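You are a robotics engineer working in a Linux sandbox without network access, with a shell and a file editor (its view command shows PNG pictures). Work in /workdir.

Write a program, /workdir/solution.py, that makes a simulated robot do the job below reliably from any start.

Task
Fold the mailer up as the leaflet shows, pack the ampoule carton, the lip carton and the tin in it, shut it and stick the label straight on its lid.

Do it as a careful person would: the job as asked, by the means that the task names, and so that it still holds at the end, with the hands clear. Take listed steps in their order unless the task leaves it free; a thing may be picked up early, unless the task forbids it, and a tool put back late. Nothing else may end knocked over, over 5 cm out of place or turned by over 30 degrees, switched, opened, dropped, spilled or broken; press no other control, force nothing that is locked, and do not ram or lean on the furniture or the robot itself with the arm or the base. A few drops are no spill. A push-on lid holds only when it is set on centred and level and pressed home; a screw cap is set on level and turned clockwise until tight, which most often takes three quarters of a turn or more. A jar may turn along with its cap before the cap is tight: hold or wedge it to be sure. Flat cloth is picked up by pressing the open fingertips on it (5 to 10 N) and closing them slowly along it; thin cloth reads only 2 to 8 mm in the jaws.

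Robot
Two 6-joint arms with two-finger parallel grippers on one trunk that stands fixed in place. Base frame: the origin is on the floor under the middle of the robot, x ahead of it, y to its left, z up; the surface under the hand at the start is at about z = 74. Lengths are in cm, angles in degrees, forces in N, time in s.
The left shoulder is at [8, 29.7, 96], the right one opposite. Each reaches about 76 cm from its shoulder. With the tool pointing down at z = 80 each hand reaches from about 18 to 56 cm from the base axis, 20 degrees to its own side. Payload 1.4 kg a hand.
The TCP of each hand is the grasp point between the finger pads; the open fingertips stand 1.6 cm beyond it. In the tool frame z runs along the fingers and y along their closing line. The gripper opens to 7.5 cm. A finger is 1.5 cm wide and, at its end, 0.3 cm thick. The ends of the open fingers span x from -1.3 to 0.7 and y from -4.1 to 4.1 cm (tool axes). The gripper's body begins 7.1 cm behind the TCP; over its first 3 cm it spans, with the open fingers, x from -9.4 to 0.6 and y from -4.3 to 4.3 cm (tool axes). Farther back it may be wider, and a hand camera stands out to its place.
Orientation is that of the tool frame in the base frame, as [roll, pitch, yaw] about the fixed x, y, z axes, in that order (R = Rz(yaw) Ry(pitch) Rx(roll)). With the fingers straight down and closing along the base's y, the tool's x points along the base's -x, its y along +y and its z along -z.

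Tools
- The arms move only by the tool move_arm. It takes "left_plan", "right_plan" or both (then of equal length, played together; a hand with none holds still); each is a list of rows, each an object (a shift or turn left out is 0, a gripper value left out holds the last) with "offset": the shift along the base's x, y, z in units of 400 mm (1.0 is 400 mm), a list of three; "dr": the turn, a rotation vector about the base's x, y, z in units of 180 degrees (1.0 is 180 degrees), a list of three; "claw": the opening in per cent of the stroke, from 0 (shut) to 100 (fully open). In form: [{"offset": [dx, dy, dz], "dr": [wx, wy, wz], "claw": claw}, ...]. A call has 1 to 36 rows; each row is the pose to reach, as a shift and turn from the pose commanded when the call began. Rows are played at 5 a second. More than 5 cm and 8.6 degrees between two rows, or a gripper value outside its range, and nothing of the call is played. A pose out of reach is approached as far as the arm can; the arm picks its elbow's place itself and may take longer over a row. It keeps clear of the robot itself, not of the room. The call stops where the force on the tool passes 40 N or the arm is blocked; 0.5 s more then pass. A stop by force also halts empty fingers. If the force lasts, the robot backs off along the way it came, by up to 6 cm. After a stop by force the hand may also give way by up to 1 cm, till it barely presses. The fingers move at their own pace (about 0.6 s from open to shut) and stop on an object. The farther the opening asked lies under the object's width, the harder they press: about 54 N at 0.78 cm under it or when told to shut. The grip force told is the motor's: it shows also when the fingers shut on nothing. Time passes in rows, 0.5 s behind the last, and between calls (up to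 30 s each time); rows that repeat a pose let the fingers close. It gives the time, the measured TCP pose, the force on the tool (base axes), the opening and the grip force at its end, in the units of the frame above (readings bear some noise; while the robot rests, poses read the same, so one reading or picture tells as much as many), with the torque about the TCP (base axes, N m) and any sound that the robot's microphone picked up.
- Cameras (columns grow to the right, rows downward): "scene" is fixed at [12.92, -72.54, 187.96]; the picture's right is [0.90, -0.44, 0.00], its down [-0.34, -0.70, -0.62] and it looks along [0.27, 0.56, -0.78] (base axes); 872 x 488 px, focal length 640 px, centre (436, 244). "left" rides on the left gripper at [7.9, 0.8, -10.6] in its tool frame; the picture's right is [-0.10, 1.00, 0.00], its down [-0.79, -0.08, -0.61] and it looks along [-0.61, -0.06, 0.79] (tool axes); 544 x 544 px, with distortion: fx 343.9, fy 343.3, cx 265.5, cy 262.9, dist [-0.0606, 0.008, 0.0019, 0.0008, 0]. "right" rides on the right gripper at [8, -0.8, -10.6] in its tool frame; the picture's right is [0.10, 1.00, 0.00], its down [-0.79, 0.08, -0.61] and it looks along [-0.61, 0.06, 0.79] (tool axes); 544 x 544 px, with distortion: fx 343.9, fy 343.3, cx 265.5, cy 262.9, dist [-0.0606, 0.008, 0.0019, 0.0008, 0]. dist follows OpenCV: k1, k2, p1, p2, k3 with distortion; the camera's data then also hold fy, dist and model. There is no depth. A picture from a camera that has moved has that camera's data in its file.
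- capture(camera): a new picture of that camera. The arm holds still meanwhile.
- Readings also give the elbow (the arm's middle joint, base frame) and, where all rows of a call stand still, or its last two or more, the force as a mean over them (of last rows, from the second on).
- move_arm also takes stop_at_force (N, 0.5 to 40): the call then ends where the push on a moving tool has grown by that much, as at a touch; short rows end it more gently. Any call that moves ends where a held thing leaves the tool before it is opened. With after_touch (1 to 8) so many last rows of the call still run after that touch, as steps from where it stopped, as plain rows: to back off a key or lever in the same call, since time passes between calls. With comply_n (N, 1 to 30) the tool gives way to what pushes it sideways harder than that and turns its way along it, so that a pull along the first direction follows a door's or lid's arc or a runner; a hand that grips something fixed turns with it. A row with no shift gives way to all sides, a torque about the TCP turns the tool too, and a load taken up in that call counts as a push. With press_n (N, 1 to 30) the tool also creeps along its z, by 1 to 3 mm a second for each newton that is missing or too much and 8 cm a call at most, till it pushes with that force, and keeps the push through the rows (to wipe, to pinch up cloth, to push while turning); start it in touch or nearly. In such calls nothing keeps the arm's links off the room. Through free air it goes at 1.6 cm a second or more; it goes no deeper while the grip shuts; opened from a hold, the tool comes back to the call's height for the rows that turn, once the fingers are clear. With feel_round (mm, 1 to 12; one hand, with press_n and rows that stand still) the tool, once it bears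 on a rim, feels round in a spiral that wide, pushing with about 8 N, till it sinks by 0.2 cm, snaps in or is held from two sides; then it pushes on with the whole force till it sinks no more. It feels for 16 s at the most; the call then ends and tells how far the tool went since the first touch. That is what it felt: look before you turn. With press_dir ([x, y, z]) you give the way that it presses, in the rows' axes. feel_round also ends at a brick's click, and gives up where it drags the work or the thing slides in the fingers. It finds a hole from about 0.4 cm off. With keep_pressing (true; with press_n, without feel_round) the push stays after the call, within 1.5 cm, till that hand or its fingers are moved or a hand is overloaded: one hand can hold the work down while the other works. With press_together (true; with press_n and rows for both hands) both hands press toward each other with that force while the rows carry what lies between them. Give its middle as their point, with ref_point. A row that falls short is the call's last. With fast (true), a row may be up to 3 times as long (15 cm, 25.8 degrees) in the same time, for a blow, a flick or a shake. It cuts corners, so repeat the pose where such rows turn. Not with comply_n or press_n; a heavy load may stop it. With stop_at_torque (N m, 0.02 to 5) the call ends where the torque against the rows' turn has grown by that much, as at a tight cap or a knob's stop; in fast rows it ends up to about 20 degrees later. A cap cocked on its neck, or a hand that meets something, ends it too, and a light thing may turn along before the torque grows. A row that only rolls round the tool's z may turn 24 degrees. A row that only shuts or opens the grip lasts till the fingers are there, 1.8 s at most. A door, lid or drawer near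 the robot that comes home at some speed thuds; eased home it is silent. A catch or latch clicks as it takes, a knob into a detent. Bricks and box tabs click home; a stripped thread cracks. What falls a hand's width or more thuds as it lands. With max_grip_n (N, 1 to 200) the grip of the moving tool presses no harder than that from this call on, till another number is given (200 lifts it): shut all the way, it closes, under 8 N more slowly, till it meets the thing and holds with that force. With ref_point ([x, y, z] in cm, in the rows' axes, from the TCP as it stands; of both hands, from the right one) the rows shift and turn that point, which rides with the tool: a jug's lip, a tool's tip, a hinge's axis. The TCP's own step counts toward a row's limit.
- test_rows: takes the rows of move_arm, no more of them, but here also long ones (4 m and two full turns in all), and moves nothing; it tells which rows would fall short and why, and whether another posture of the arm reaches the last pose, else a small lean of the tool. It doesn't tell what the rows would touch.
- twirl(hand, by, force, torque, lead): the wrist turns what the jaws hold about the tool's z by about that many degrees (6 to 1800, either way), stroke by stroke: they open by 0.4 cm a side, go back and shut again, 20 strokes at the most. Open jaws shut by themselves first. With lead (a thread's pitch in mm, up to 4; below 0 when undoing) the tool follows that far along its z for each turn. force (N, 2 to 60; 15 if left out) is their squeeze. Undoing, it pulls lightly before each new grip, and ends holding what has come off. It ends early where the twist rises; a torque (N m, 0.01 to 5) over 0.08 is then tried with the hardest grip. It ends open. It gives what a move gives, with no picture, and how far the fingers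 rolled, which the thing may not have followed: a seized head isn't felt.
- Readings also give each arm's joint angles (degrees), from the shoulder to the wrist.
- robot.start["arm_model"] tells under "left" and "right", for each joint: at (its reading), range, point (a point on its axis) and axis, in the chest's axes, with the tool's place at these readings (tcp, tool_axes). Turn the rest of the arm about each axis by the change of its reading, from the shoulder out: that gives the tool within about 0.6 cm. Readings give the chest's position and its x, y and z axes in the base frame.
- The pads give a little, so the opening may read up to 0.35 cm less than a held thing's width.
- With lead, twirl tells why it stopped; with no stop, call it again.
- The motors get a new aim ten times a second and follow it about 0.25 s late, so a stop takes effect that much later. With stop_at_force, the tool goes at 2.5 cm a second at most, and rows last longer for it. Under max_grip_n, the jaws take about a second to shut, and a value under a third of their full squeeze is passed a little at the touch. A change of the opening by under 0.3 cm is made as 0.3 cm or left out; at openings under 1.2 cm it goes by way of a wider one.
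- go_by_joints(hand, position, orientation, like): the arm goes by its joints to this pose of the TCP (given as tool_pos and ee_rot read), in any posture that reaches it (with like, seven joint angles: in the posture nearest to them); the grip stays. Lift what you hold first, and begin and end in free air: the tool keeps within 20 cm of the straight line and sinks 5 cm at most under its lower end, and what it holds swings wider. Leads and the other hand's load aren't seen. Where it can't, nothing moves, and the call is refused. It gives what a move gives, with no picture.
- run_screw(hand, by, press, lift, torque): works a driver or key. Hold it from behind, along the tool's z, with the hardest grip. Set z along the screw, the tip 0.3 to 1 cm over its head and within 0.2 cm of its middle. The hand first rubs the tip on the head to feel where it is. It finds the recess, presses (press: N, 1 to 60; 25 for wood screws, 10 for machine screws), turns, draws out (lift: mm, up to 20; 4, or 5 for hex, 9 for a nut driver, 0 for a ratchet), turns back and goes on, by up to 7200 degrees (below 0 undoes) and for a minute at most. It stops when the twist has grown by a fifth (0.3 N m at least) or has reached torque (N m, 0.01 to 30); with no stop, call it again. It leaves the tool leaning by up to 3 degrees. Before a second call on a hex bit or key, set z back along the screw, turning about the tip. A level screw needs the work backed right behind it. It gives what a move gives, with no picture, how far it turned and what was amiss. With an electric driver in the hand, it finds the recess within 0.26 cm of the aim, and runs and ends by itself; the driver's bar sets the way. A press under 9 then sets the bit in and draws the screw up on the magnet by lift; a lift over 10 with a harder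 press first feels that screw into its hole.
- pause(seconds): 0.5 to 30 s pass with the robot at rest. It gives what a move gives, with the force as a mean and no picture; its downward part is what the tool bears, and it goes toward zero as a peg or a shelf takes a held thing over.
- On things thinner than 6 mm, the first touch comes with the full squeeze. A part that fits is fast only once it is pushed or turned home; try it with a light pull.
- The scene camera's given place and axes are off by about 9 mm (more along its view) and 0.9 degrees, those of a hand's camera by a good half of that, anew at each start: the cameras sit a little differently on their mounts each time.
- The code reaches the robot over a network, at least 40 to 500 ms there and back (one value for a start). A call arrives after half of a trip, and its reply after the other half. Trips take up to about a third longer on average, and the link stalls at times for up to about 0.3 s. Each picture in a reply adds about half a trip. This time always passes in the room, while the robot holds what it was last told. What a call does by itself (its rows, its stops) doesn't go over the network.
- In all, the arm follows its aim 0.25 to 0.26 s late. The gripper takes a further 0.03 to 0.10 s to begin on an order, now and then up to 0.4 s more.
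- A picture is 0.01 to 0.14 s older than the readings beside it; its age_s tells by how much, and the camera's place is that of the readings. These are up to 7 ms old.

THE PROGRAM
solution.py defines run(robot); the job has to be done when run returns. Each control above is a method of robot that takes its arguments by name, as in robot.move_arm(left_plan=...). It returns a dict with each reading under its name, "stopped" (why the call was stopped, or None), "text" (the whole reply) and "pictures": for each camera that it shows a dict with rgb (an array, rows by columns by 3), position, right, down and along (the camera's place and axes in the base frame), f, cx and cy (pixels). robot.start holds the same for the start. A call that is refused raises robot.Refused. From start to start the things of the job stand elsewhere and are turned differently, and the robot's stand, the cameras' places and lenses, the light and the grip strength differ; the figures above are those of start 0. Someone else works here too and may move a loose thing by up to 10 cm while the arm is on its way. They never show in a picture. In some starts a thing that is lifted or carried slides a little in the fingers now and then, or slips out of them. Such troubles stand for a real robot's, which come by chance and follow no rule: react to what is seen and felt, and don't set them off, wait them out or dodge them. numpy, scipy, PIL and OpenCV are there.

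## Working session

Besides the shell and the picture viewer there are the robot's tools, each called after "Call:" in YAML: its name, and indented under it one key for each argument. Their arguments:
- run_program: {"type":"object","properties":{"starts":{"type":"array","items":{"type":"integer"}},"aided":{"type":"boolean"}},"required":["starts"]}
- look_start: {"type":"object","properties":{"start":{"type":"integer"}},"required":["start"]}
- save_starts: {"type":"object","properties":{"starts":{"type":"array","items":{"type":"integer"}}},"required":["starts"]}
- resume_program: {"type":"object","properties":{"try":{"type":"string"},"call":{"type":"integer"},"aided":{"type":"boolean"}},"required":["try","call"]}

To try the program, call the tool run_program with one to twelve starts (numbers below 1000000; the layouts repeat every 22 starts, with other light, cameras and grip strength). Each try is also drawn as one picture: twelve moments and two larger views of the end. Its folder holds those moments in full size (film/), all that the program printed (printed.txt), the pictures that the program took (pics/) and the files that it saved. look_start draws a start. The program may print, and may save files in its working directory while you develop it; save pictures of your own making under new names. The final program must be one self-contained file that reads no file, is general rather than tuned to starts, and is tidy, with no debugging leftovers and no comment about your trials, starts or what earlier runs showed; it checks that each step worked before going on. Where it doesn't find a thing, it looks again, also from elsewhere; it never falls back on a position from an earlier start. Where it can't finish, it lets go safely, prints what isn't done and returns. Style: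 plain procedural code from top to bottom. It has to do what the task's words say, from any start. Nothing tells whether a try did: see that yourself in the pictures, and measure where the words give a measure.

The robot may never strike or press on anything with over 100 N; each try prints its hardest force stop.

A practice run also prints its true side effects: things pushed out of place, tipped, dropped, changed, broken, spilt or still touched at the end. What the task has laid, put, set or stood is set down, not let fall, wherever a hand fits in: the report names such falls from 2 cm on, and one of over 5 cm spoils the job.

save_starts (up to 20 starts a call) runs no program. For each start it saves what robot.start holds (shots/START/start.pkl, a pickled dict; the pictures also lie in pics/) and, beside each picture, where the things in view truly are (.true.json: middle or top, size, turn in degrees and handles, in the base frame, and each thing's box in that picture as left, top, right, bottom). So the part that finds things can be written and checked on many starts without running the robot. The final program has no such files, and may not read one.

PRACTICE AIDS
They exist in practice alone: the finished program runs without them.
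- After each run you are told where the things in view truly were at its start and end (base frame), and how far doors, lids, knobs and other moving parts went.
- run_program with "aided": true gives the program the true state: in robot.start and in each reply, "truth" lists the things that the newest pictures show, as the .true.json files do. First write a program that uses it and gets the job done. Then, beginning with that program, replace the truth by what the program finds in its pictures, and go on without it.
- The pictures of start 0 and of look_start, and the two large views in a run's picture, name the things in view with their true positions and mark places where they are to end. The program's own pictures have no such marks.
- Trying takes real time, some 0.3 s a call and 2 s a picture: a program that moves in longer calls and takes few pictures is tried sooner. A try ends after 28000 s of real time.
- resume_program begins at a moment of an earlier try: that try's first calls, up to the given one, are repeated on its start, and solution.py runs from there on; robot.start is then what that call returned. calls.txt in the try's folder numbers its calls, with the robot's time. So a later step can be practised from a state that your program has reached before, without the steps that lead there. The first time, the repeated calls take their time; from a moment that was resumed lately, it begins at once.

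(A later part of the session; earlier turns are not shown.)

```bash
cd /workdir && cat src/20_mailer.py
```

```text
# ---------------------------------------------------------------- the mailer

CARD = 0.3
FLOOR_U, FLOOR_V, WALL = 10.33, 5.65, 6.8
EAR_U, TOP_U, INNER_U, FLAP_U = 10.0, 17.12, 17.8, 24.32
LID_V, TUCK_V, WING_U = 12.45, 23.38, 9.25
EAR = np.array([(EAR_U, 6.03), (15.1, 6.03), (15.1, 10.75), (12.7, 12.1), (EAR_U, 12.2)])
WING = np.array([(WING_U, 12.72), (10.2, 12.85), (11.4, 13.35), (13.05, 14.7), (15.02, 17.3), (15.02, 20.7), (WING_U, 22.85)])
NOTCH = np.array([(-1.15, 0), (-0.95, 0.55), (-0.55, 0.92), (0, 1.05), (0.55, 0.92), (0.95, 0.55), (1.15, 0)]) - (0, LID_V)
TAB = np.array([(FLAP_U, 1.85), (FLAP_U + 0.25, 2.2), (FLAP_U + 0.25, 3.65), (FLAP_U, 4.0)])

# A panel: the one it hangs on, a point of its hinge, the way it runs from there, and its flat outline.
Panel = namedtuple('Panel', 'parent hinge runs outline')


def rectangle(u0, u1, v0, v1):
    return np.array([(u0, v0), (u1, v0), (u1, v1), (u0, v1)])


def blank_panels():
    panels = {
        'floor': Panel(None, (0, 0), Y, rectangle(-FLOOR_U, FLOOR_U, -FLOOR_V, FLOOR_V)),
        'front wall': Panel('floor', (0, -FLOOR_V), -Y, np.vstack([rectangle(EAR_U, -EAR_U, -FLOOR_V, -LID_V)[[3, 0, 1, 2]], NOTCH])),
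        'back wall': Panel('floor', (0, FLOOR_V), Y, rectangle(-EAR_U, EAR_U, FLOOR_V, LID_V)),
        'lid': Panel('back wall', (0, LID_V), Y, rectangle(-WING_U, WING_U, LID_V, TUCK_V)),
        'tuck flap': Panel('lid', (0, TUCK_V), Y, np.array([(-8.75, TUCK_V), (8.75, TUCK_V), (8.75, 27.5), (8.2, 28.9),
                                                           (6.8, 29.5), (-6.8, 29.5), (-8.2, 28.9), (-8.75, 27.5)]))}
    for side, s in OUTWARD.items():
        for name, parent, hinge, outline in (
                ('front ear', 'front wall', EAR_U, EAR * (1, -1)),
                ('back ear', 'back wall', EAR_U, EAR),
                ('wing', 'lid', WING_U, WING),
                ('outer wall', 'floor', FLOOR_U, rectangle(FLOOR_U, TOP_U, -FLOOR_V, FLOOR_V)),
                ('wall top', side + ' outer wall', TOP_U, rectangle(TOP_U, INNER_U, -5.35, 5.35)),
                ('inner wall', side + ' wall top', INNER_U,
                 np.array([(INNER_U, -5.3), (FLAP_U, -5), *TAB[::-1] * (1, -1), *TAB, (FLAP_U, 5), (INNER_U, 5.3)]))):
            panels[f'{side} {name}'] = Panel(parent, (s * hinge, 0), s * X, outline * (s, 1))
    return panels


PANELS = blank_panels()
SLOTS = [rectangle(9.42, 9.88, 1.77, 4.12) * signs for signs in product((-1, 1), (-1, 1))]


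def panel_frames(folds):
    """For each panel the turn and shift that take its flat outline to its place on the mailer."""
    frames = {None: (np.eye(3), CARD / 2 * Z)}
    for name, panel in PANELS.items():
        R, t = frames[panel.parent]
        fold, hinge = about(np.cross(panel.runs, Z), folds.get(name, 0.0)), np.array([*panel.hinge, 0])
        frames[name] = R @ fold, t + R @ (hinge - fold @ hinge)
    return frames


def grid_in(outline, step):
    low, high = outline.min(0), outline.max(0)
    axes = [np.linspace(a, b, int(np.ceil((b - a) / step)) + 1) for a, b in zip(low, high)]
    contour = outline.astype(np.float32)
    return np.array([p for p in product(*axes) if cv2.pointPolygonTest(contour, p, True) > -0.2])


def along_outline(outline, step):
    return np.vstack([np.linspace(a, b, int(np.ceil(length(b - a) / step)), endpoint=False)
                      for a, b in zip(outline, np.roll(outline, -1, 0))])


PANEL_POINTS = {name: grid_in(panel.outline, 1.3) for name, panel in PANELS.items()}
BLANK_OUTLINE = np.pad(np.vstack([along_outline(panel.outline, 3) for panel in PANELS.values()]), ((0, 0), (0, 1)))


def placed(pose, points):
    """Points of a thing's own frame in the base frame, for its pose (x, y, yaw) on the table."""
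    return np.asarray(points) @ about(Z, pose[2]).T + (pose[0], pose[1], TABLE)


def mailer_points(folds, without=()):
    frames = panel_frames(folds)
    return placed(S.mailer, np.vstack([points @ frames[name][0][:, :2].T + frames[name][1]
                                       for name, points in PANEL_POINTS.items() if name not in without]))


def edge_height(name):
    R, t = panel_frames(S.folds)[name]
    return (PANEL_POINTS[name] @ R[:, :2].T + t)[:, 2].max()


def tool(lean=0, forward=0, yaw=0, spin=0):
    """Tool axes on the mailer. At zero the fingers point down and close along u, with the camera in front.

    The hand leans out to its own side and the fingers point forward; a spin of 90 puts the camera outside.
    """
    return about(Z, -yaw) @ about(Y, lean) @ about(X, forward) @ about(Z, spin + 90) @ TOOL_DOWN


def at(hand, place, R, gap=0.0, push=(0, 0, 0), finger=None, pose=None):
    """A waypoint on the mailer, mirrored for the left hand.

    With finger (a direction), it is the tip of the finger on that side that comes to the place.
    """
    place = np.array(place, float)
    if finger is not None:
        place -= np.sign(R[:, 1] @ finger) * gap / 2 * R[:, 1]
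    pose = S.mailer if pose is None else pose
    to_base = about(Z, pose[2]) @ np.diag([OUTWARD[hand], 1, 1])
    return Way(placed(pose, np.zeros(3)) + to_base @ place, to_base @ R @ np.diag([1, OUTWARD[hand], 1]), to_base @ np.array(push, float), gap)


def dip(R):
    """How far the lowest corner of the shut fingers lies under the middle of their tips."""
    return 0.5 * abs(R[2, 0]) + 0.3 * abs(R[2, 1])


def tip_on_mailer(hand):
    offset = as_true(hand, reading(hand)).p - placed(S.mailer, np.zeros(3))
    return offset @ about(Z, S.mailer[2]) * (OUTWARD[hand], 1, 1)


# ---------------------------------------------------------------- choosing postures and routes

CLUTTER_TOP, FEEDER_TOP = 1.5, 7.5
SIZES = {'feeder': (12, 11.8), 'label': (8, 11)}


def obstacles(without=(), sweeps=()):
    """Points of all that stands on the table, with the mailer also in the given further states of folding."""
    clouds = [mailer_points({**S.folds, **folds}, without) for folds in ({}, *sweeps)]
    for name, (width, depth) in SIZES.items():
        if name in S.places and name not in without:
            top = grid_in(rectangle(-width / 2, width / 2, -depth / 2, depth / 2), 1.5)
            clouds += [placed(S.places[name], np.c_[top, np.full(len(top), z)]) for z in np.arange(FEEDER_TOP + 0.3, 4, -1.5)]
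    if 'clutter' not in without:
        clouds.append(S.clutter + CLUTTER_TOP * Z)
    points = np.vstack([*clouds, shoulder('left') - 50 * X])
    return cKDTree(points[points[:, 2] > TABLE + 0.9])


def swept(hand, ways):
    """The balls that the arm fills along these waypoints, as it stands and as it is commanded."""
    dense = filled({hand: list(ways)}, 3, 10)[hand]
    q, commanded = loaded_joints(hand, dense)
    gaps, strain = [w.gap for w in dense], length((commanded - q)[:, 3:] * (1.4, 1, 0.5)).max()
    centres, radii = arm_balls(hand, q, gaps, S.error[hand])
    q, centres = np.vstack([q, commanded]), np.vstack([centres, arm_balls(hand, commanded, gaps, NO_ERROR)[0]])
    trees = {radius: cKDTree(centres[:, radii == radius].reshape(-1, 3)) for radius in np.unique(radii)}
    return SimpleNamespace(q=q, centres=centres, radii=radii, real=len(dense), strain=strain, trees=trees)


def room_for(arm, cloud, other):
    """For each step, the least room between an arm and the table, the things on it, the robot's body and the other arm."""
    centres = arm.centres[:arm.real]
    rooms = [(cloud.query(centres, distance_upper_bound=9)[0] - arm.radii).min(1),
             (centres[..., 2] - TABLE - arm.radii)[:, :len(ARM_BALLS)].min(1)]
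    ahead, above = arm.centres[:, 5:, 0] - BEAM[0], arm.centres[:, 5:, 2] - BEAM[1]
    own = [np.hypot(np.maximum(ahead, 0), np.maximum(above, 0)) + np.minimum(np.maximum(ahead, above), 0) - arm.radii[5:],
           length(abs(arm.centres[:, 14:, :2]) - shoulder('left')[:2]) - SHOULDER_RADIUS - arm.radii[14:]]
    for radius, tree in other.trees.items() if other else ():
        own.append(tree.query(arm.centres, distance_upper_bound=radius + 10)[0] - arm.radii - radius - 1)
    return np.concatenate([*rooms, np.hstack(own).min(1) - min(S.wariness, 2.4)]).reshape(-1, arm.real).min(0)


def trouble(hand, ways, cloud, other):
    """A cost that grows as the waypoints near the joints' limits, a stretched arm, a strained wrist or a collision."""
    arm = swept(hand, ways)
    margin = limit_margin(arm.q)
    if margin < 1:
        return 1000 - margin
    room = room_for(arm, cloud, other).min()
    return (max(7 - margin, 0) + 0.015 * max(55 - arm.q[:, 2].min(), 0) ** 2 + 0.3 * max(arm.strain - 9, 0) + 5 * max(arm.strain - 16, 0)
            + 4 * max(1.5 - room, 0) + 30 * max(0.3 - room, 0))


def standing(hand):
    return swept(hand, [S.aim[hand]])


def choose(hand, make, cloud, other, **choices):
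    """The arguments for make whose waypoints are the least trouble. Of each choice the first is liked best."""
    ranked = sorted(product(*(enumerate(values) for values in choices.values())), key=lambda c: sum(k for k, _ in c))
    best, least = None, np.inf
    for combination in ranked:
        cost = 0.5 * sum(k for k, _ in combination)
        if cost >= least:
            break
        arguments = dict(zip(choices, (value for _, value in combination)))
        cost += trouble(hand, make(**arguments), cloud, other)
        if cost < least:
            best, least = arguments, cost
    if least >= 1000:
        raise Failed(f'the {hand} hand finds no posture for its work')
    return best


def by_joints(hand, nodes):
    """Waypoints that lead from node to node evenly in all joints."""
    q = joints_of(hand, nodes, S.error[hand])
    ways = []
    for k, node in enumerate(nodes[1:]):
        if 0 in (k, len(nodes) - 2 - k) and length(node.p - nodes[k].p) == 0:
            continue
        count = steps_between(nodes[k], node, 3, 6)
        inner = tip_poses(hand, np.linspace(q[k], q[k + 1], count + 1), S.error[hand])
        gaps = np.linspace(nodes[k].gap, node.gap, count + 1)
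        ways += [Way(p, R, np.zeros(3), gap) for p, R, gap in zip(*inner, gaps)][1:-1] + [node]
    return ways


def parked(hand, gap):
    return Way(np.array([31, -27.0 * OUTWARD[hand], TABLE + 20]), TOOL_DOWN, np.zeros(3), gap)


def travel(hand, goal, **options):
    """Goes through free air by the most direct route that keeps clear."""
    here = shifted(S.aim[hand], 0)
    cloud, other, out = obstacles(), standing(OTHER[hand]), -OUTWARD[hand] * Y
    detours = [0 * Z, 5 * Z, 5 * out + 2 * Z, 3 * Z - 6 * X, 11 * Z, 7 * out + 3 * Z - 8 * X, 9 * Z - 7 * X, 12 * out + 6 * Z - 4 * X]
    best, least = None, np.inf
    for first, last in sorted(product(detours, detours), key=lambda pair: length(np.array(pair)).sum()):
        cost = 0.15 * (length(first) + length(last))
        if cost >= least:
            break
        ways = by_joints(hand, [here, shifted(here, first), shifted(goal, last), goal])
        arm = swept(hand, [here, *ways])
        if limit_margin(arm.q) > -2:
            room = room_for(arm, cloud, other)
            cost += (np.maximum(3 - room, 0) ** 2).sum() + 30 * max(0.5 - room.min(), 0) + max(3 - limit_margin(arm.q), 0)
            if cost < least:
                best, least = ways, cost
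    if best is None:
        raise Failed(f'the {hand} hand finds no way to its work')
    stroke(hand, best, cm=4, degrees=8, **options)
    true_up(hand)


def park(hand):
    travel(hand, parked(hand, S.aim[hand].gap))


def arrive(goals):
    """Brings both hands to their goals, the one first that the other is less in the way of."""
    cloud = obstacles()
    costs = {hand: trouble(hand, [goal], cloud, standing(OTHER[hand])) for hand, goal in goals.items()}
    order = sorted(goals, key=costs.get)
    if costs[order[0]] > 6:
        park(order[1])
    for hand in order:
        travel(hand, goals[hand])
```

```bash
cd /workdir && cat src/30_vision.py
```

```text
# ---------------------------------------------------------------- pictures

# The table's colour, as the logarithms of red and of blue over green.
WOOD = np.array([0.15, -0.37])
FINGER_END = np.array([(-1.2, 0, -0.95), (-0.6, 0, 0), (0.5, 0, 0), (0.5, 0.3, 0), (0.5, 0.62, -1.3)])


def smoothed(image, sigma):
    return cv2.GaussianBlur(image, (0, 0), sigma)


def disc(radius):
    return cv2.getStructuringElement(cv2.MORPH_ELLIPSE, (2 * radius + 1,) * 2)


def view_of(hand, data):
    """A hand camera's picture without distortion, with its pixels sorted by colour."""
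    given, wanted = (np.array([[data['f'], 0, data['cx']], [0, fy, data['cy']], [0, 0, 1]]) for fy in (data['fy'], data['f']))
    rgb = smoothed(cv2.undistort(data['rgb'], given, np.array(data['dist']), None, wanted).astype(np.float32), 1.2) + 2
    view = SimpleNamespace(hand=hand, rgb=rgb, bright=rgb.max(2), f=data['f'], centre=np.array([data['cx'], data['cy']]),
                           read={side: reading(side) for side in HANDS}, given=np.array(data['position']),
                           given_axes=Rotation.from_matrix(np.column_stack([data['right'], data['down'], data['along']])).as_matrix())
    lit, chroma = view.bright > 35, np.log(rgb[..., ::2] / rgb[..., 1:2])
    wood = (view.bright > 55) & (length(chroma - WOOD) < 0.2)
    if wood.mean() > 0.1:
        S.cast[hand] = np.median(chroma[wood], 0) - WOOD
    warm, cool = (chroma - S.cast[hand]).transpose(2, 0, 1)
    view.colours = {'card': lit & (warm + cool > 0.15) & (warm > 0.17) & (warm < 0.85),
                    'wood': (view.bright > 45) & (warm + cool < -0.07) & (cool < -0.2) & (warm > 0.05),
                    'white': (view.bright > 90) & (abs(warm) < 0.17) & (abs(cool + 0.04) < 0.18),
                    'ampoule carton': lit & (cool - warm > 0.3) & (cool > 0.12),
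                    'lip carton': lit & (warm > 0.65) & (cool > -0.15),
                    'tin': lit & (warm < -0.12) & (cool < -0.2)}
    place_camera(view)
    add_card_marks(view)
    return view


def place_camera(view):
    """Corrects the camera's given place by all that is known of the arm's error."""
    read = view.read[view.hand]
    view.tips = as_true(view.hand, read)
    turn = view.tips.R @ read.R.T
    view.eye = view.tips.p + turn @ (view.given - read.p) + view.tips.R @ S.mount[view.hand], turn @ view.given_axes


def eye_of(view, error):
    """The camera's place and axes if the fingertips are shifted and turned by this much more."""
    turn = turned(error[3:6])
    return view.tips.p + error[:3] + turn @ (view.eye[0] - view.tips.p), turn @ view.eye[1]


def rays_of(view, eye, pixels):
    return np.c_[(pixels - view.centre) / view.f, np.ones(len(pixels))] @ eye[1].T


def projected(view, eye, points):
    """Pixels and depths."""
    local = (points - eye[0]) @ eye[1]
    return view.centre + view.f * local[:, :2] / np.maximum(local[:, 2:], 0.5), local[:, 2]


def on_level(view, pixels, height):
    rays = rays_of(view, view.eye, pixels)
    return view.eye[0] + rays * (TABLE + height - view.eye[0][2]) / np.minimum(rays[:, 2:], -0.02)


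def in_sight(view, pixels):
    """Which of these pixels lie in the picture and surely do not show the robot."""
    rays = rays_of(view, view.eye, pixels)
    rays /= length(rays)[:, None]
    clear = ((pixels > 3) & (pixels < np.array(view.bright.shape[::-1]) - 4)).all(1)
    for hand, read in view.read.items():
        centres, radii = arm_balls(hand, joints_of(hand, [read]), [read.gap], S.error[hand])
        centres, radii = centres[0] - view.eye[0], radii + (0.55 if hand == view.hand else 1.2)
        apart = length(centres) > radii + 0.3
        clear &= (rays @ centres[apart].T < np.sqrt(length(centres[apart]) ** 2 - radii[apart] ** 2)).all(1)
    return clear


def at_pixels(image, pixels):
    columns, rows = np.clip(np.round(pixels).astype(int), 0, np.array(image.shape[1::-1]) - 1).T
    return image[rows, columns]


def mount_error(view):
    """How far a hand's camera sits from its given place, in tool axes, from the outline of the open fingertips."""
    tips, eye = view.tips, view.eye
    points, normals = [], []
    for side in (-1, 1):
        corners = tips.p + (FINGER_END * (1, side, 1) + side * tips.gap / 2 * Y) @ tips.R.T
        pixels = projected(view, eye, corners)[0]
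        for k in range(len(corners) - 1):
            normal = (pixels[k + 1] - pixels[k])[::-1] * (1, -1)
            points += [*np.linspace(corners[k], corners[k + 1], 8)[1:-1]]
            normals += [normal / length(normal) * np.sign(normal @ (pixels[k] - pixels.mean(0)))] * 6
    shade, best = np.log(view.bright), np.zeros(3)
    for step in (0.09, 0.02):
        shifts = best + step * np.array([*product(range(-14, 15), range(-14, 15), range(-16, 17, 2))]) @ eye[1].T
        pixels = projected(view, eye, (points - shifts[:, None]).reshape(-1, 3))[0].reshape(len(shifts), -1, 2)
        outer, inner = (cv2.remap(shade, np.float32(pixels + side * np.array(normals)), None, cv2.INTER_LINEAR) for side in (2, -2))
        contrast = np.minimum((np.exp(outer - inner) - 1) / (np.exp(outer - inner) + 1), 0.9)
        best, found = shifts[contrast.mean(1).argmax()], contrast[contrast.mean(1).argmax()]
    return S.mount[view.hand] + best @ tips.R if np.percentile(found, 15) > 0.15 else None


def without_print(view):
    """The card in a picture, without the small patches of its colour that lie on white, as on the leaflet."""
    card = view.colours['card']
    count, labels = cv2.connectedComponents(card.astype(np.uint8))
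    around = cv2.dilate(labels.astype(np.float32), disc(5)).astype(int)
    area, white, wood = (np.bincount(around[mask], minlength=count) for mask in (card, view.colours['white'], view.colours['wood']))
    return card & ((white <= wood) | (area > 0.3 * area.max()))[labels]


def add_card_marks(view):
    """Adds the card's edges (pixels and outward normals) and a grid of pixels that show card or bare table."""
    pink = smoothed(view.rgb @ np.float32([1, -2, 1]), 0.8)
    scale = 125 / np.maximum(cv2.dilate(pink, disc(4)), 14)
    slopes = [cv2.Sobel(pink, cv2.CV_32F, *order) * scale for order in ((1, 0), (0, 1))]
    pixels = np.argwhere(cv2.Canny(*(slope.astype(np.int16) for slope in slopes), 60, 110, L2gradient=True))[::2, ::-1].astype(float)
    normals = -np.column_stack([at_pixels(slope, pixels) for slope in slopes])
    normals /= length(normals)[:, None]
    card = without_print(view)
    keep = at_pixels(card, pixels - 2 * normals) & at_pixels(card, pixels - 4 * normals) & in_sight(view, pixels)
    pixels, normals = pixels[keep], normals[keep]
    both = at_pixels(card, pixels + 3 * normals) & at_pixels(card, pixels + 6 * normals)
    view.edges, view.normals = np.vstack([pixels, pixels[both]]), np.vstack([normals, -normals[both]])
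    grid = np.mgrid[4:card.shape[1]:8, 4:card.shape[0]:8].reshape(2, -1).T.astype(float)
    grid = grid[(at_pixels(card, grid) | at_pixels(view.colours['wood'], grid)) & in_sight(view, grid)]
    view.grid, view.on_card = grid, at_pixels(card, grid)


# ---------------------------------------------------------------- fitting the mailer to a picture

NAMES = list(PANELS)
CELL, CORNER = 0.05, np.array([-26, -14])


def flat_map():
    """The flat blank as a map that holds the number of the panel at each place, or -1."""
    image = np.full((900, 1040), -1, np.int16)
    for number, outline in [*enumerate(panel.outline for panel in PANELS.values()), *((-1, slot) for slot in SLOTS)]:
        cv2.fillPoly(image, [np.round(8 * (outline - CORNER) / CELL).astype(np.int32)], number, shift=3)
    return image


FLAT_MAP = flat_map()


def panel_at(points):
    return at_pixels(FLAT_MAP, (points - CORNER) / CELL)


def rim_samples():
    """Points round the panels: panel, place, direction along the rim, and the panel beyond if it is a hinge."""
    rows = []
    for outline in [panel.outline for panel in PANELS.values()] + SLOTS:
        for a, b in zip(outline, np.roll(outline, -1, 0)):
            count = int(np.ceil(length(b - a) / 0.3))
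            points = a + np.outer((np.arange(count) + 0.5) / count, b - a)
            for along in ((b - a) / length(b - a), (a - b) / length(b - a)):
                left = 0.09 * np.array([-along[1], along[0]])
                rows += [(inside, *p, *along, beyond) for p, inside, beyond in zip(points, panel_at(points + left), panel_at(points - left))
                         if inside >= 0 and inside != beyond]
    rows = np.unique(np.round(rows, 3), axis=0)
    return SimpleNamespace(panel=rows[:, 0].astype(int), place=rows[:, 1:3], along=rows[:, 3:5], beyond=rows[:, 5].astype(int))


def hangs_on(name, root):
    return name == root or name is not None and hangs_on(PANELS[name].parent, root)


RIM = rim_samples()
CARRIED_BY = np.array([[hangs_on(name, root) for root in NAMES[1:]] for name in NAMES])
HINGES = np.array([[(*panel.hinge, 0), np.cross(panel.runs, Z)] for panel in PANELS.values()])


def posed(state, origin):
    """The panels' axes and origins, and the camera's place in each panel's frame. A state is the camera's error, the pose and the folds."""
    frames = panel_frames(dict(zip(NAMES[1:], state[9:])))
    axes = about(Z, state[8]) @ np.array([frames[name][0] for name in NAMES])
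    origins = placed(state[6:9], [frames[name][1] for name in NAMES])
    return axes, origins, np.einsum('pij,pi->pj', axes, origin - origins)


def first_hit(axes, seen_from, rays):
    """After how many of its lengths each ray meets the card."""
    local = rays @ axes
    rise = np.where(abs(local[..., 2]) < 1e-6, 1e-6, local[..., 2])
    reach = (np.sign(seen_from[:, 2:]) * CARD / 2 - seen_from[:, 2:]) / rise
    met = panel_at((seen_from[:, None, :2] + reach[..., None] * local[..., :2]).reshape(-1, 2)).reshape(reach.shape)
    return np.where((met == np.arange(len(NAMES))[:, None]) & (reach > 0), reach, np.inf).min(0)


def visible_rim(view, state):
    """The edges that the camera should see: pixels, outward normals, and how far they move outward with the state."""
    eye = eye_of(view, state)
    axes, origins, seen_from = posed(state, eye[0])
    face = np.sign(seen_from[:, 2])
    points = np.einsum('nij,nj->ni', axes[RIM.panel], np.c_[RIM.place, face[RIM.panel] * CARD / 2]) + origins[RIM.panel]
    pixels, depth = projected(view, eye, points)
    fold = state[8 + np.maximum(RIM.panel, RIM.beyond)]
    keep = (RIM.beyond < 0) | (abs(fold) > 25) & ((face[RIM.panel] * fold < 0) | (face[RIM.beyond] * fold < 0))
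    keep &= (depth > 1.5) & (abs(pixels - view.centre) < 1.15 * view.centre).all(1)
    keep[keep] = first_hit(axes, seen_from, points[keep] - eye[0]) > 1 - 0.4 / depth[keep]
    points, pixels, depth, panel = points[keep], pixels[keep], depth[keep], RIM.panel[keep]
    outward = face[panel, None] * np.cross(np.einsum('nij,nj->ni', axes[panel, :, :2], RIM.along[keep]), eye[0] - points)
    normals = outward @ eye[1][:, :2]
    slope = outward * (view.f / depth / length(normals))[:, None]

    def turning(pivots):
        return np.radians(np.cross(points - pivots, slope))
    hinge_points, hinge_axes = np.einsum('pij,pkj->kpi', axes, HINGES)[:, 1:]
    folding = np.einsum('pni,pi->np', turning((hinge_points + origins[1:])[:, None]), hinge_axes) * CARRIED_BY[panel]
    moves = np.c_[-slope, -turning(view.tips.p + state[:3]), slope[:, :2], turning(origins[0])[:, 2], folding]
    return pixels, normals / length(normals)[:, None], moves


def matched(view, state, scale):
    """For each edge in the picture: how far it lies outside its partner on the model, its weight, and the partner's moves."""
    pixels, normals, moves = visible_rim(view, state)
    if len(pixels) == 0 or len(view.edges) == 0:
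        return np.zeros(0), np.zeros(0), np.zeros((0, len(state)))
    reach = 2.5 * scale + 6
    distance, partner = cKDTree(np.c_[pixels, reach * normals]).query(np.c_[view.edges, reach * view.normals])
    misses = ((view.edges - pixels[partner]) * normals[partner]).sum(1)
    return misses, 1 / (1 + (misses / scale) ** 2 + (distance / reach) ** 4) ** 2, moves[partner]


def stray_share(view, state):
    """The card that is seen outside the model and the table that is seen inside it, as a share of the card seen."""
    eye = eye_of(view, state)
    axes, _, seen_from = posed(state, eye[0])
    covered = np.isfinite(first_hit(axes, seen_from, rays_of(view, eye, view.grid)))
    return (covered != view.on_card).sum() / max(view.on_card.sum(), 1)


def fitted(view, start, doubt, scales=(32, 32, 22, 16, 11, 8, 6, 4, 3, 2, 2)):
    """Moves the model's edges onto the picture's, from coarse to fine. Doubts are covariances."""
    state, held = start.copy(), np.linalg.inv(doubt)
    for scale in scales:
        misses, weights, moves = matched(view, state, scale)
        pull = moves.T * weights / (3 * scale) ** 2
        information = pull @ moves + held
        state += np.linalg.solve(information, pull @ misses + held @ (start - state))
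    share, stray = weights.sum() / max(len(weights), 60), stray_share(view, state)
    return SimpleNamespace(state=state, doubt=np.linalg.inv(information), share=share, stray=stray, merit=share - stray)
```

```bash
cd /workdir && cat src/35_look.py
```

```text
# ---------------------------------------------------------------- following the mailer

# What is estimated together: the errors of both arms and the mailer's pose. S.doubt is its covariance.
PARTS = {'left': slice(0, 12), 'right': slice(12, 24), 'mailer': slice(24, 27)}
ARM_SPREAD = np.array([0.8, 0.8, 1.2, 3.5, 2, 3.5, 1.1, 0.8, 0.5, 0.6, 0.7, 0.4])
POSTURE_SPREAD = np.array([0.1, 0.1, 0.1, 0.22, 0.22, 0.22, 0, 0, 0])
STILL, NUDGED, MOVED = (0.12, 0.12, 0.3), (1, 1, 4), (8, 8, 25)


def picture(hand):
    return view_of(hand, S.robot.capture(camera=hand)['pictures'][hand])


def bearing(view):
    """How the fingertips' error and the mailer's pose depend on what is estimated."""
    q = joints_of(view.hand, [view.read[view.hand]])
    p, R = tip_poses(view.hand, q + 0.01 * np.eye(6), S.error[view.hand])
    slopes = np.zeros((9, len(S.doubt)))
    slopes[:6, PARTS[view.hand]] = np.c_[np.c_[p - view.tips.p, turn_between(view.tips.R, R)].T / 0.01, np.eye(6)]
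    slopes[6:, PARTS['mailer']] = np.eye(3)
    return slopes


def best_fit(view, poses, guesses, spread):
    """Fits the mailer from each of these poses, and then from each guess at a fold."""
    place_camera(view)
    fit = SimpleNamespace(view=view, slopes=bearing(view), all_doubt=S.doubt + np.diag(np.r_[np.zeros(24), spread] ** 2))
    fit.prior = fit.slopes @ fit.all_doubt @ fit.slopes.T + np.diag(POSTURE_SPREAD ** 2)
    doubt = np.diag(np.r_[np.zeros(9), [14 if name in guesses else 3 for name in NAMES[1:]]] ** 2)
    doubt[:9, :9] = fit.prior

    def tried(pose, folds, **options):
        result = fitted(view, np.r_[np.zeros(6), pose, [folds[name] for name in NAMES[1:]]], doubt, **options)
        return result.merit, pose, folds, result
    folds = {**S.folds, **{name: angles[0] for name, angles in guesses.items()}}
    if len(poses) > 3:
        rough = sorted((tried(pose, folds, scales=(45, 32, 22, 14, 9)) for pose in poses), key=lambda t: -t[0])
        poses = [result.state[6:9] for *_, result in rough[:3]]
    best = max((tried(pose, folds) for pose in poses), key=lambda t: t[0])
    for name, angles in guesses.items():
        rival = max([best] + [tried(best[1], {**best[2], name: angle}) for angle in angles[1:]], key=lambda t: t[0])
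        best = rival if rival[0] > best[0] + 0.012 else best
    vars(fit).update(vars(best[3]), pose=best[1], guessed=list(guesses))
    return fit


def learn(fit):
    """Takes a fit over into the estimates, if it explains its picture."""
    if fit.share < 0.3 or fit.stray > 0.2:
        return False
    gain = fit.all_doubt @ fit.slopes.T @ np.linalg.inv(fit.prior)
    change = gain @ (fit.state[:9] - np.r_[np.zeros(6), fit.pose])
    S.doubt = fit.all_doubt - gain @ (fit.prior - fit.doubt[:9, :9]) @ gain.T
    S.mailer = np.r_[fit.state[6:8], wrap(fit.state[8] + 90) - 90]
    for hand in HANDS:
        aim = as_read(hand, S.aim[hand])
        S.error[hand] = S.error[hand] + change[PARTS[hand]]
        S.aim[hand] = as_true(hand, aim)
    for name, angle, variance in zip(NAMES[1:], fit.state[9:], np.diag(fit.doubt)[9:]):
        if name in fit.guessed or variance < 2:
            S.folds[name] = angle
    place_camera(fit.view)
    return True


def look(hand, guesses=None, spread=NUDGED):
    """Takes a picture and brings the mailer's pose and folds up to date.

    Guesses are angles that folds may have; the first holds unless the picture speaks for another.
    """
    view = picture(hand)
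    if not learn(best_fit(view, [S.mailer], guesses or {}, spread)):
        raise Failed('the mailer is not as expected')
    return view


# ---------------------------------------------------------------- finding the other things

# Length, width and height, in the order of packing.
GOODS = {'ampoule carton': (11.5, 5.2, 1.6), 'lip carton': (8.5, 4.6, 1.6), 'tin': (5.6, 5.6, 1.7)}
TRAY_FLOOR = 0.4
LABEL_HALF = np.array([3.0, 4.0])


def block(long, wide, low, high):
    return np.array([*product((-long / 2, long / 2), (-wide / 2, wide / 2), (low, high))])


def outlines(view, mask, least=150, thinnest=1):
    """For each patch of a mask, largest first: its pixels' middle and those points of its outline that are its own."""
    mask = cv2.morphologyEx(cv2.morphologyEx(mask.astype(np.uint8), cv2.MORPH_OPEN, disc(1)), cv2.MORPH_CLOSE, disc(4))
    cv2.drawContours(mask, cv2.findContours(mask, cv2.RETR_EXTERNAL, cv2.CHAIN_APPROX_NONE)[0], -1, 1, cv2.FILLED)
    contours = cv2.findContours(cv2.morphologyEx(mask, cv2.MORPH_OPEN, disc(thinnest)), cv2.RETR_EXTERNAL, cv2.CHAIN_APPROX_NONE)[0]
    patches = [c[:, 0].astype(float) for c in sorted(contours, key=cv2.contourArea, reverse=True) if cv2.contourArea(c) > least]
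    return [(points.mean(0), points[in_sight(view, points)]) for points in patches]


def outside_by(view, corners, pixels):
    """How many pixels each of these lies outside the outline of a convex body."""
    shown = projected(view, view.eye, corners)[0]
    hull = shown[cv2.convexHull(np.float32(shown), returnPoints=False)[:, 0]]
    normals = (np.roll(hull, -1, 0) - hull)[:, ::-1] * (1, -1)
    normals /= np.maximum(length(normals), 1e-9)[:, None]
    return (pixels @ normals.T - (hull * normals).sum(1)).max(1) + 0.5


def fitted_body(view, corners, middle, pixels):
    """The pose on the table of a convex body with this outline, and the share of a whole outline that bears it out."""
    place = on_level(view, middle[None], corners[:, 2].max())[0]

    def misses(pose):
        return outside_by(view, placed(pose, corners), pixels)
    fits = [least_squares(misses, (*place[:2], yaw), x_scale=(1, 1, 10), loss='soft_l1', max_nfev=20) for yaw in (0, 45, 90, 135)]
    pose = least_squares(misses, min(fits, key=lambda fit: fit.cost).x, x_scale=(1, 1, 10), loss='cauchy', max_nfev=20).x
    whole = cv2.arcLength(cv2.convexHull(np.float32(projected(view, view.eye, placed(pose, corners))[0])), True)
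    return pose, ((abs(misses(pose)) < 2.2).sum() - (misses(pose) > 5).sum()) / (0.9 * whole)


def find_label(views):
    """The label is a white rectangle at the feeder's height, with the dark feeder round it. It faces the robot."""
    found = [(0.35, None)]
    inside, around = ([(u, v, FEEDER_TOP) for u, v in spots] for spots in (product((-2, 0, 2), (0, 2, 3)), product((-4.3, 4.3), (1, 3, 5.5))))
    for view in views:
        for middle, pixels in outlines(view, view.colours['white'], 600, 6)[:8]:
            if len(pixels) > 60:
                pose, share = fitted_body(view, block(*2 * LABEL_HALF, FEEDER_TOP - 0.01, FEEDER_TOP), middle, pixels)
                pose[2] = wrap(pose[2] + 90, 180) - 90
                light, dark = (np.median(at_pixels(view.bright, projected(view, view.eye, placed(pose, spots))[0])) for spots in (inside, around))
                if dark < 0.6 * light:
                    found.append((share, pose))
    pose = max(found, key=lambda pair: pair[0])[1]
    if pose is not None:
        S.places.update(label=pose, feeder=np.r_[placed(pose, (0, 4.3, 0))[:2], pose[2]])
    return pose is not None


def body_of(name, level):
    long, wide, high = GOODS[name]
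    if long > wide:
        return block(long, wide, level, level + high)
    return np.array([(*np.multiply(cos_sin(angle), wide / 2), z) for angle in range(0, 360, 15) for z in (level, level + high)])


def find_good(views, name, level=TRAY_FLOOR):
    """The pose of one of the goods, told by its colour, or None."""
    found = [fitted_body(view, body_of(name, level), middle, pixels)
             for view in views for middle, pixels in outlines(view, view.colours[name])[:2] if len(pixels) > 30]
    return max([(None, 0.4), *found], key=lambda pair: pair[1])[0]


# ---------------------------------------------------------------- looking over the table

# The table as a grid of square centimetres.
TABLE_CELLS = np.stack(np.meshgrid(np.arange(10, 100), np.arange(-70, 70), [TABLE]), -1)[:, :, 0]
# Where the hands look from: place of the right hand, and its lean, forward tilt, yaw and spin.
LOOKOUTS = [((33, -33, 26), (0, 6, 0, 0)), ((32, -15, 26), (15, 5, 10, 0)), ((36, -15, 22), (15, 0, 0, 90))]
FURTHER_LOOKOUTS = [((36, -46, 26), (0, 12, 0, 0)), ((36, -22, 30), (-15, 22, 0, 0))]


def map_table(views):
    """Finds the table's front edge, the places where something stands on it, and the room round them."""
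    cells = TABLE_CELLS.reshape(-1, 3)
    free, taken = np.zeros((2, len(cells)))
    for view in views:
        pixels, depth = projected(view, view.eye, cells)
        seen = in_sight(view, pixels) & (depth > 5)
        axes, _, seen_from = posed(np.r_[np.zeros(6), S.mailer, [S.folds[name] for name in NAMES[1:]]], view.eye[0])
        hidden = np.isfinite(first_hit(axes, seen_from, cells - view.eye[0]))
        wood = at_pixels(view.colours['wood'], pixels)
        free += seen & wood
        taken += seen & ~wood & ~hidden
    free, taken = (image.reshape(TABLE_CELLS.shape[:2]) for image in (free, taken))
    ahead = TABLE_CELLS[0, :, 0]
    bare = (free > 0.3 * taken)[25:-25].sum(0) > 0.5 * (free + taken > 0)[25:-25].sum(0)
    S.edge = ahead[bare.argmax()]
    clutter = cv2.morphologyEx(np.uint8((taken > 4 * free) & (ahead > S.edge + 1)), cv2.MORPH_OPEN, np.ones((3, 3), np.uint8))
    S.clutter = TABLE_CELLS[clutter > 0]
    S.room = cv2.distanceTransform(1 - clutter, cv2.DIST_L2, 5) - cv2.distanceTransform(clutter, cv2.DIST_L2, 5) - 0.5 + clutter


def room_at(points):
    return at_pixels(S.room, points[:, :2] - TABLE_CELLS[0, 0, :2])


def search_poses(view):
    """Poses round the middle of the card in a picture, in all turns."""
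    height = mailer_points(S.folds)[:, 2].mean() - TABLE
    points = on_level(view, view.grid[view.on_card], height)
    middle = np.average(points, 0, length(points - view.eye[0]) ** 3)
    own = (mailer_points(S.folds).mean(0) - placed(S.mailer, np.zeros(3))) @ about(Z, S.mailer[2])
    return [np.r_[(middle - about(Z, yaw) @ own)[:2], yaw] for yaw in range(0, 360, 15)]


def look_from(lookouts):
    views = []
    for (x, y, z), posture in lookouts:
        arrive({hand: at(hand, (-y, x, z), tool(*posture), FULL_GAP, pose=(0, 0, -90)) for hand in HANDS})
        views += [picture(hand) for hand in HANDS]
    return views


def find_mailer(views, unsure=()):
    """Searches these views for the mailer, and for the angles of the folds that are unsure. Tells whether it was found."""
    found = False
    for view in sorted(views, key=lambda view: -len(view.edges)):
        place_camera(view)
        if len(view.edges) > 150:
            guesses = {name: (S.folds[name], *range(-30 if 'ear' in name else 0, 121, 30)) for name in unsure}
            fit = best_fit(view, [S.mailer], guesses, STILL if found else MOVED)
            if not found and fit.merit < 0.55:
                fit = max(fit, best_fit(view, search_poses(view), guesses, MOVED), key=lambda fit: fit.merit)
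            found |= learn(fit)
    return found


def survey(unsure=()):
    """Looks over the table from several places. This also tells how far the hands and their cameras are off."""
    views = []
    for lookouts in (LOOKOUTS, FURTHER_LOOKOUTS):
        views += look_from(lookouts)
        for hand in HANDS:
            errors = [error for error in (mount_error(view) for view in views if view.hand == hand) if error is not None]
            S.mount[hand] = np.median(errors, 0) if errors else S.mount[hand]
        found = find_mailer(views, unsure)
        for view in views:
            place_camera(view)
        if found and (not S.label_there or find_label([view for view in views if view.hand == 'right'])):
            map_table(views)
            return views
    raise Failed('the label is not to be seen' if found else 'the mailer is not to be seen')
```

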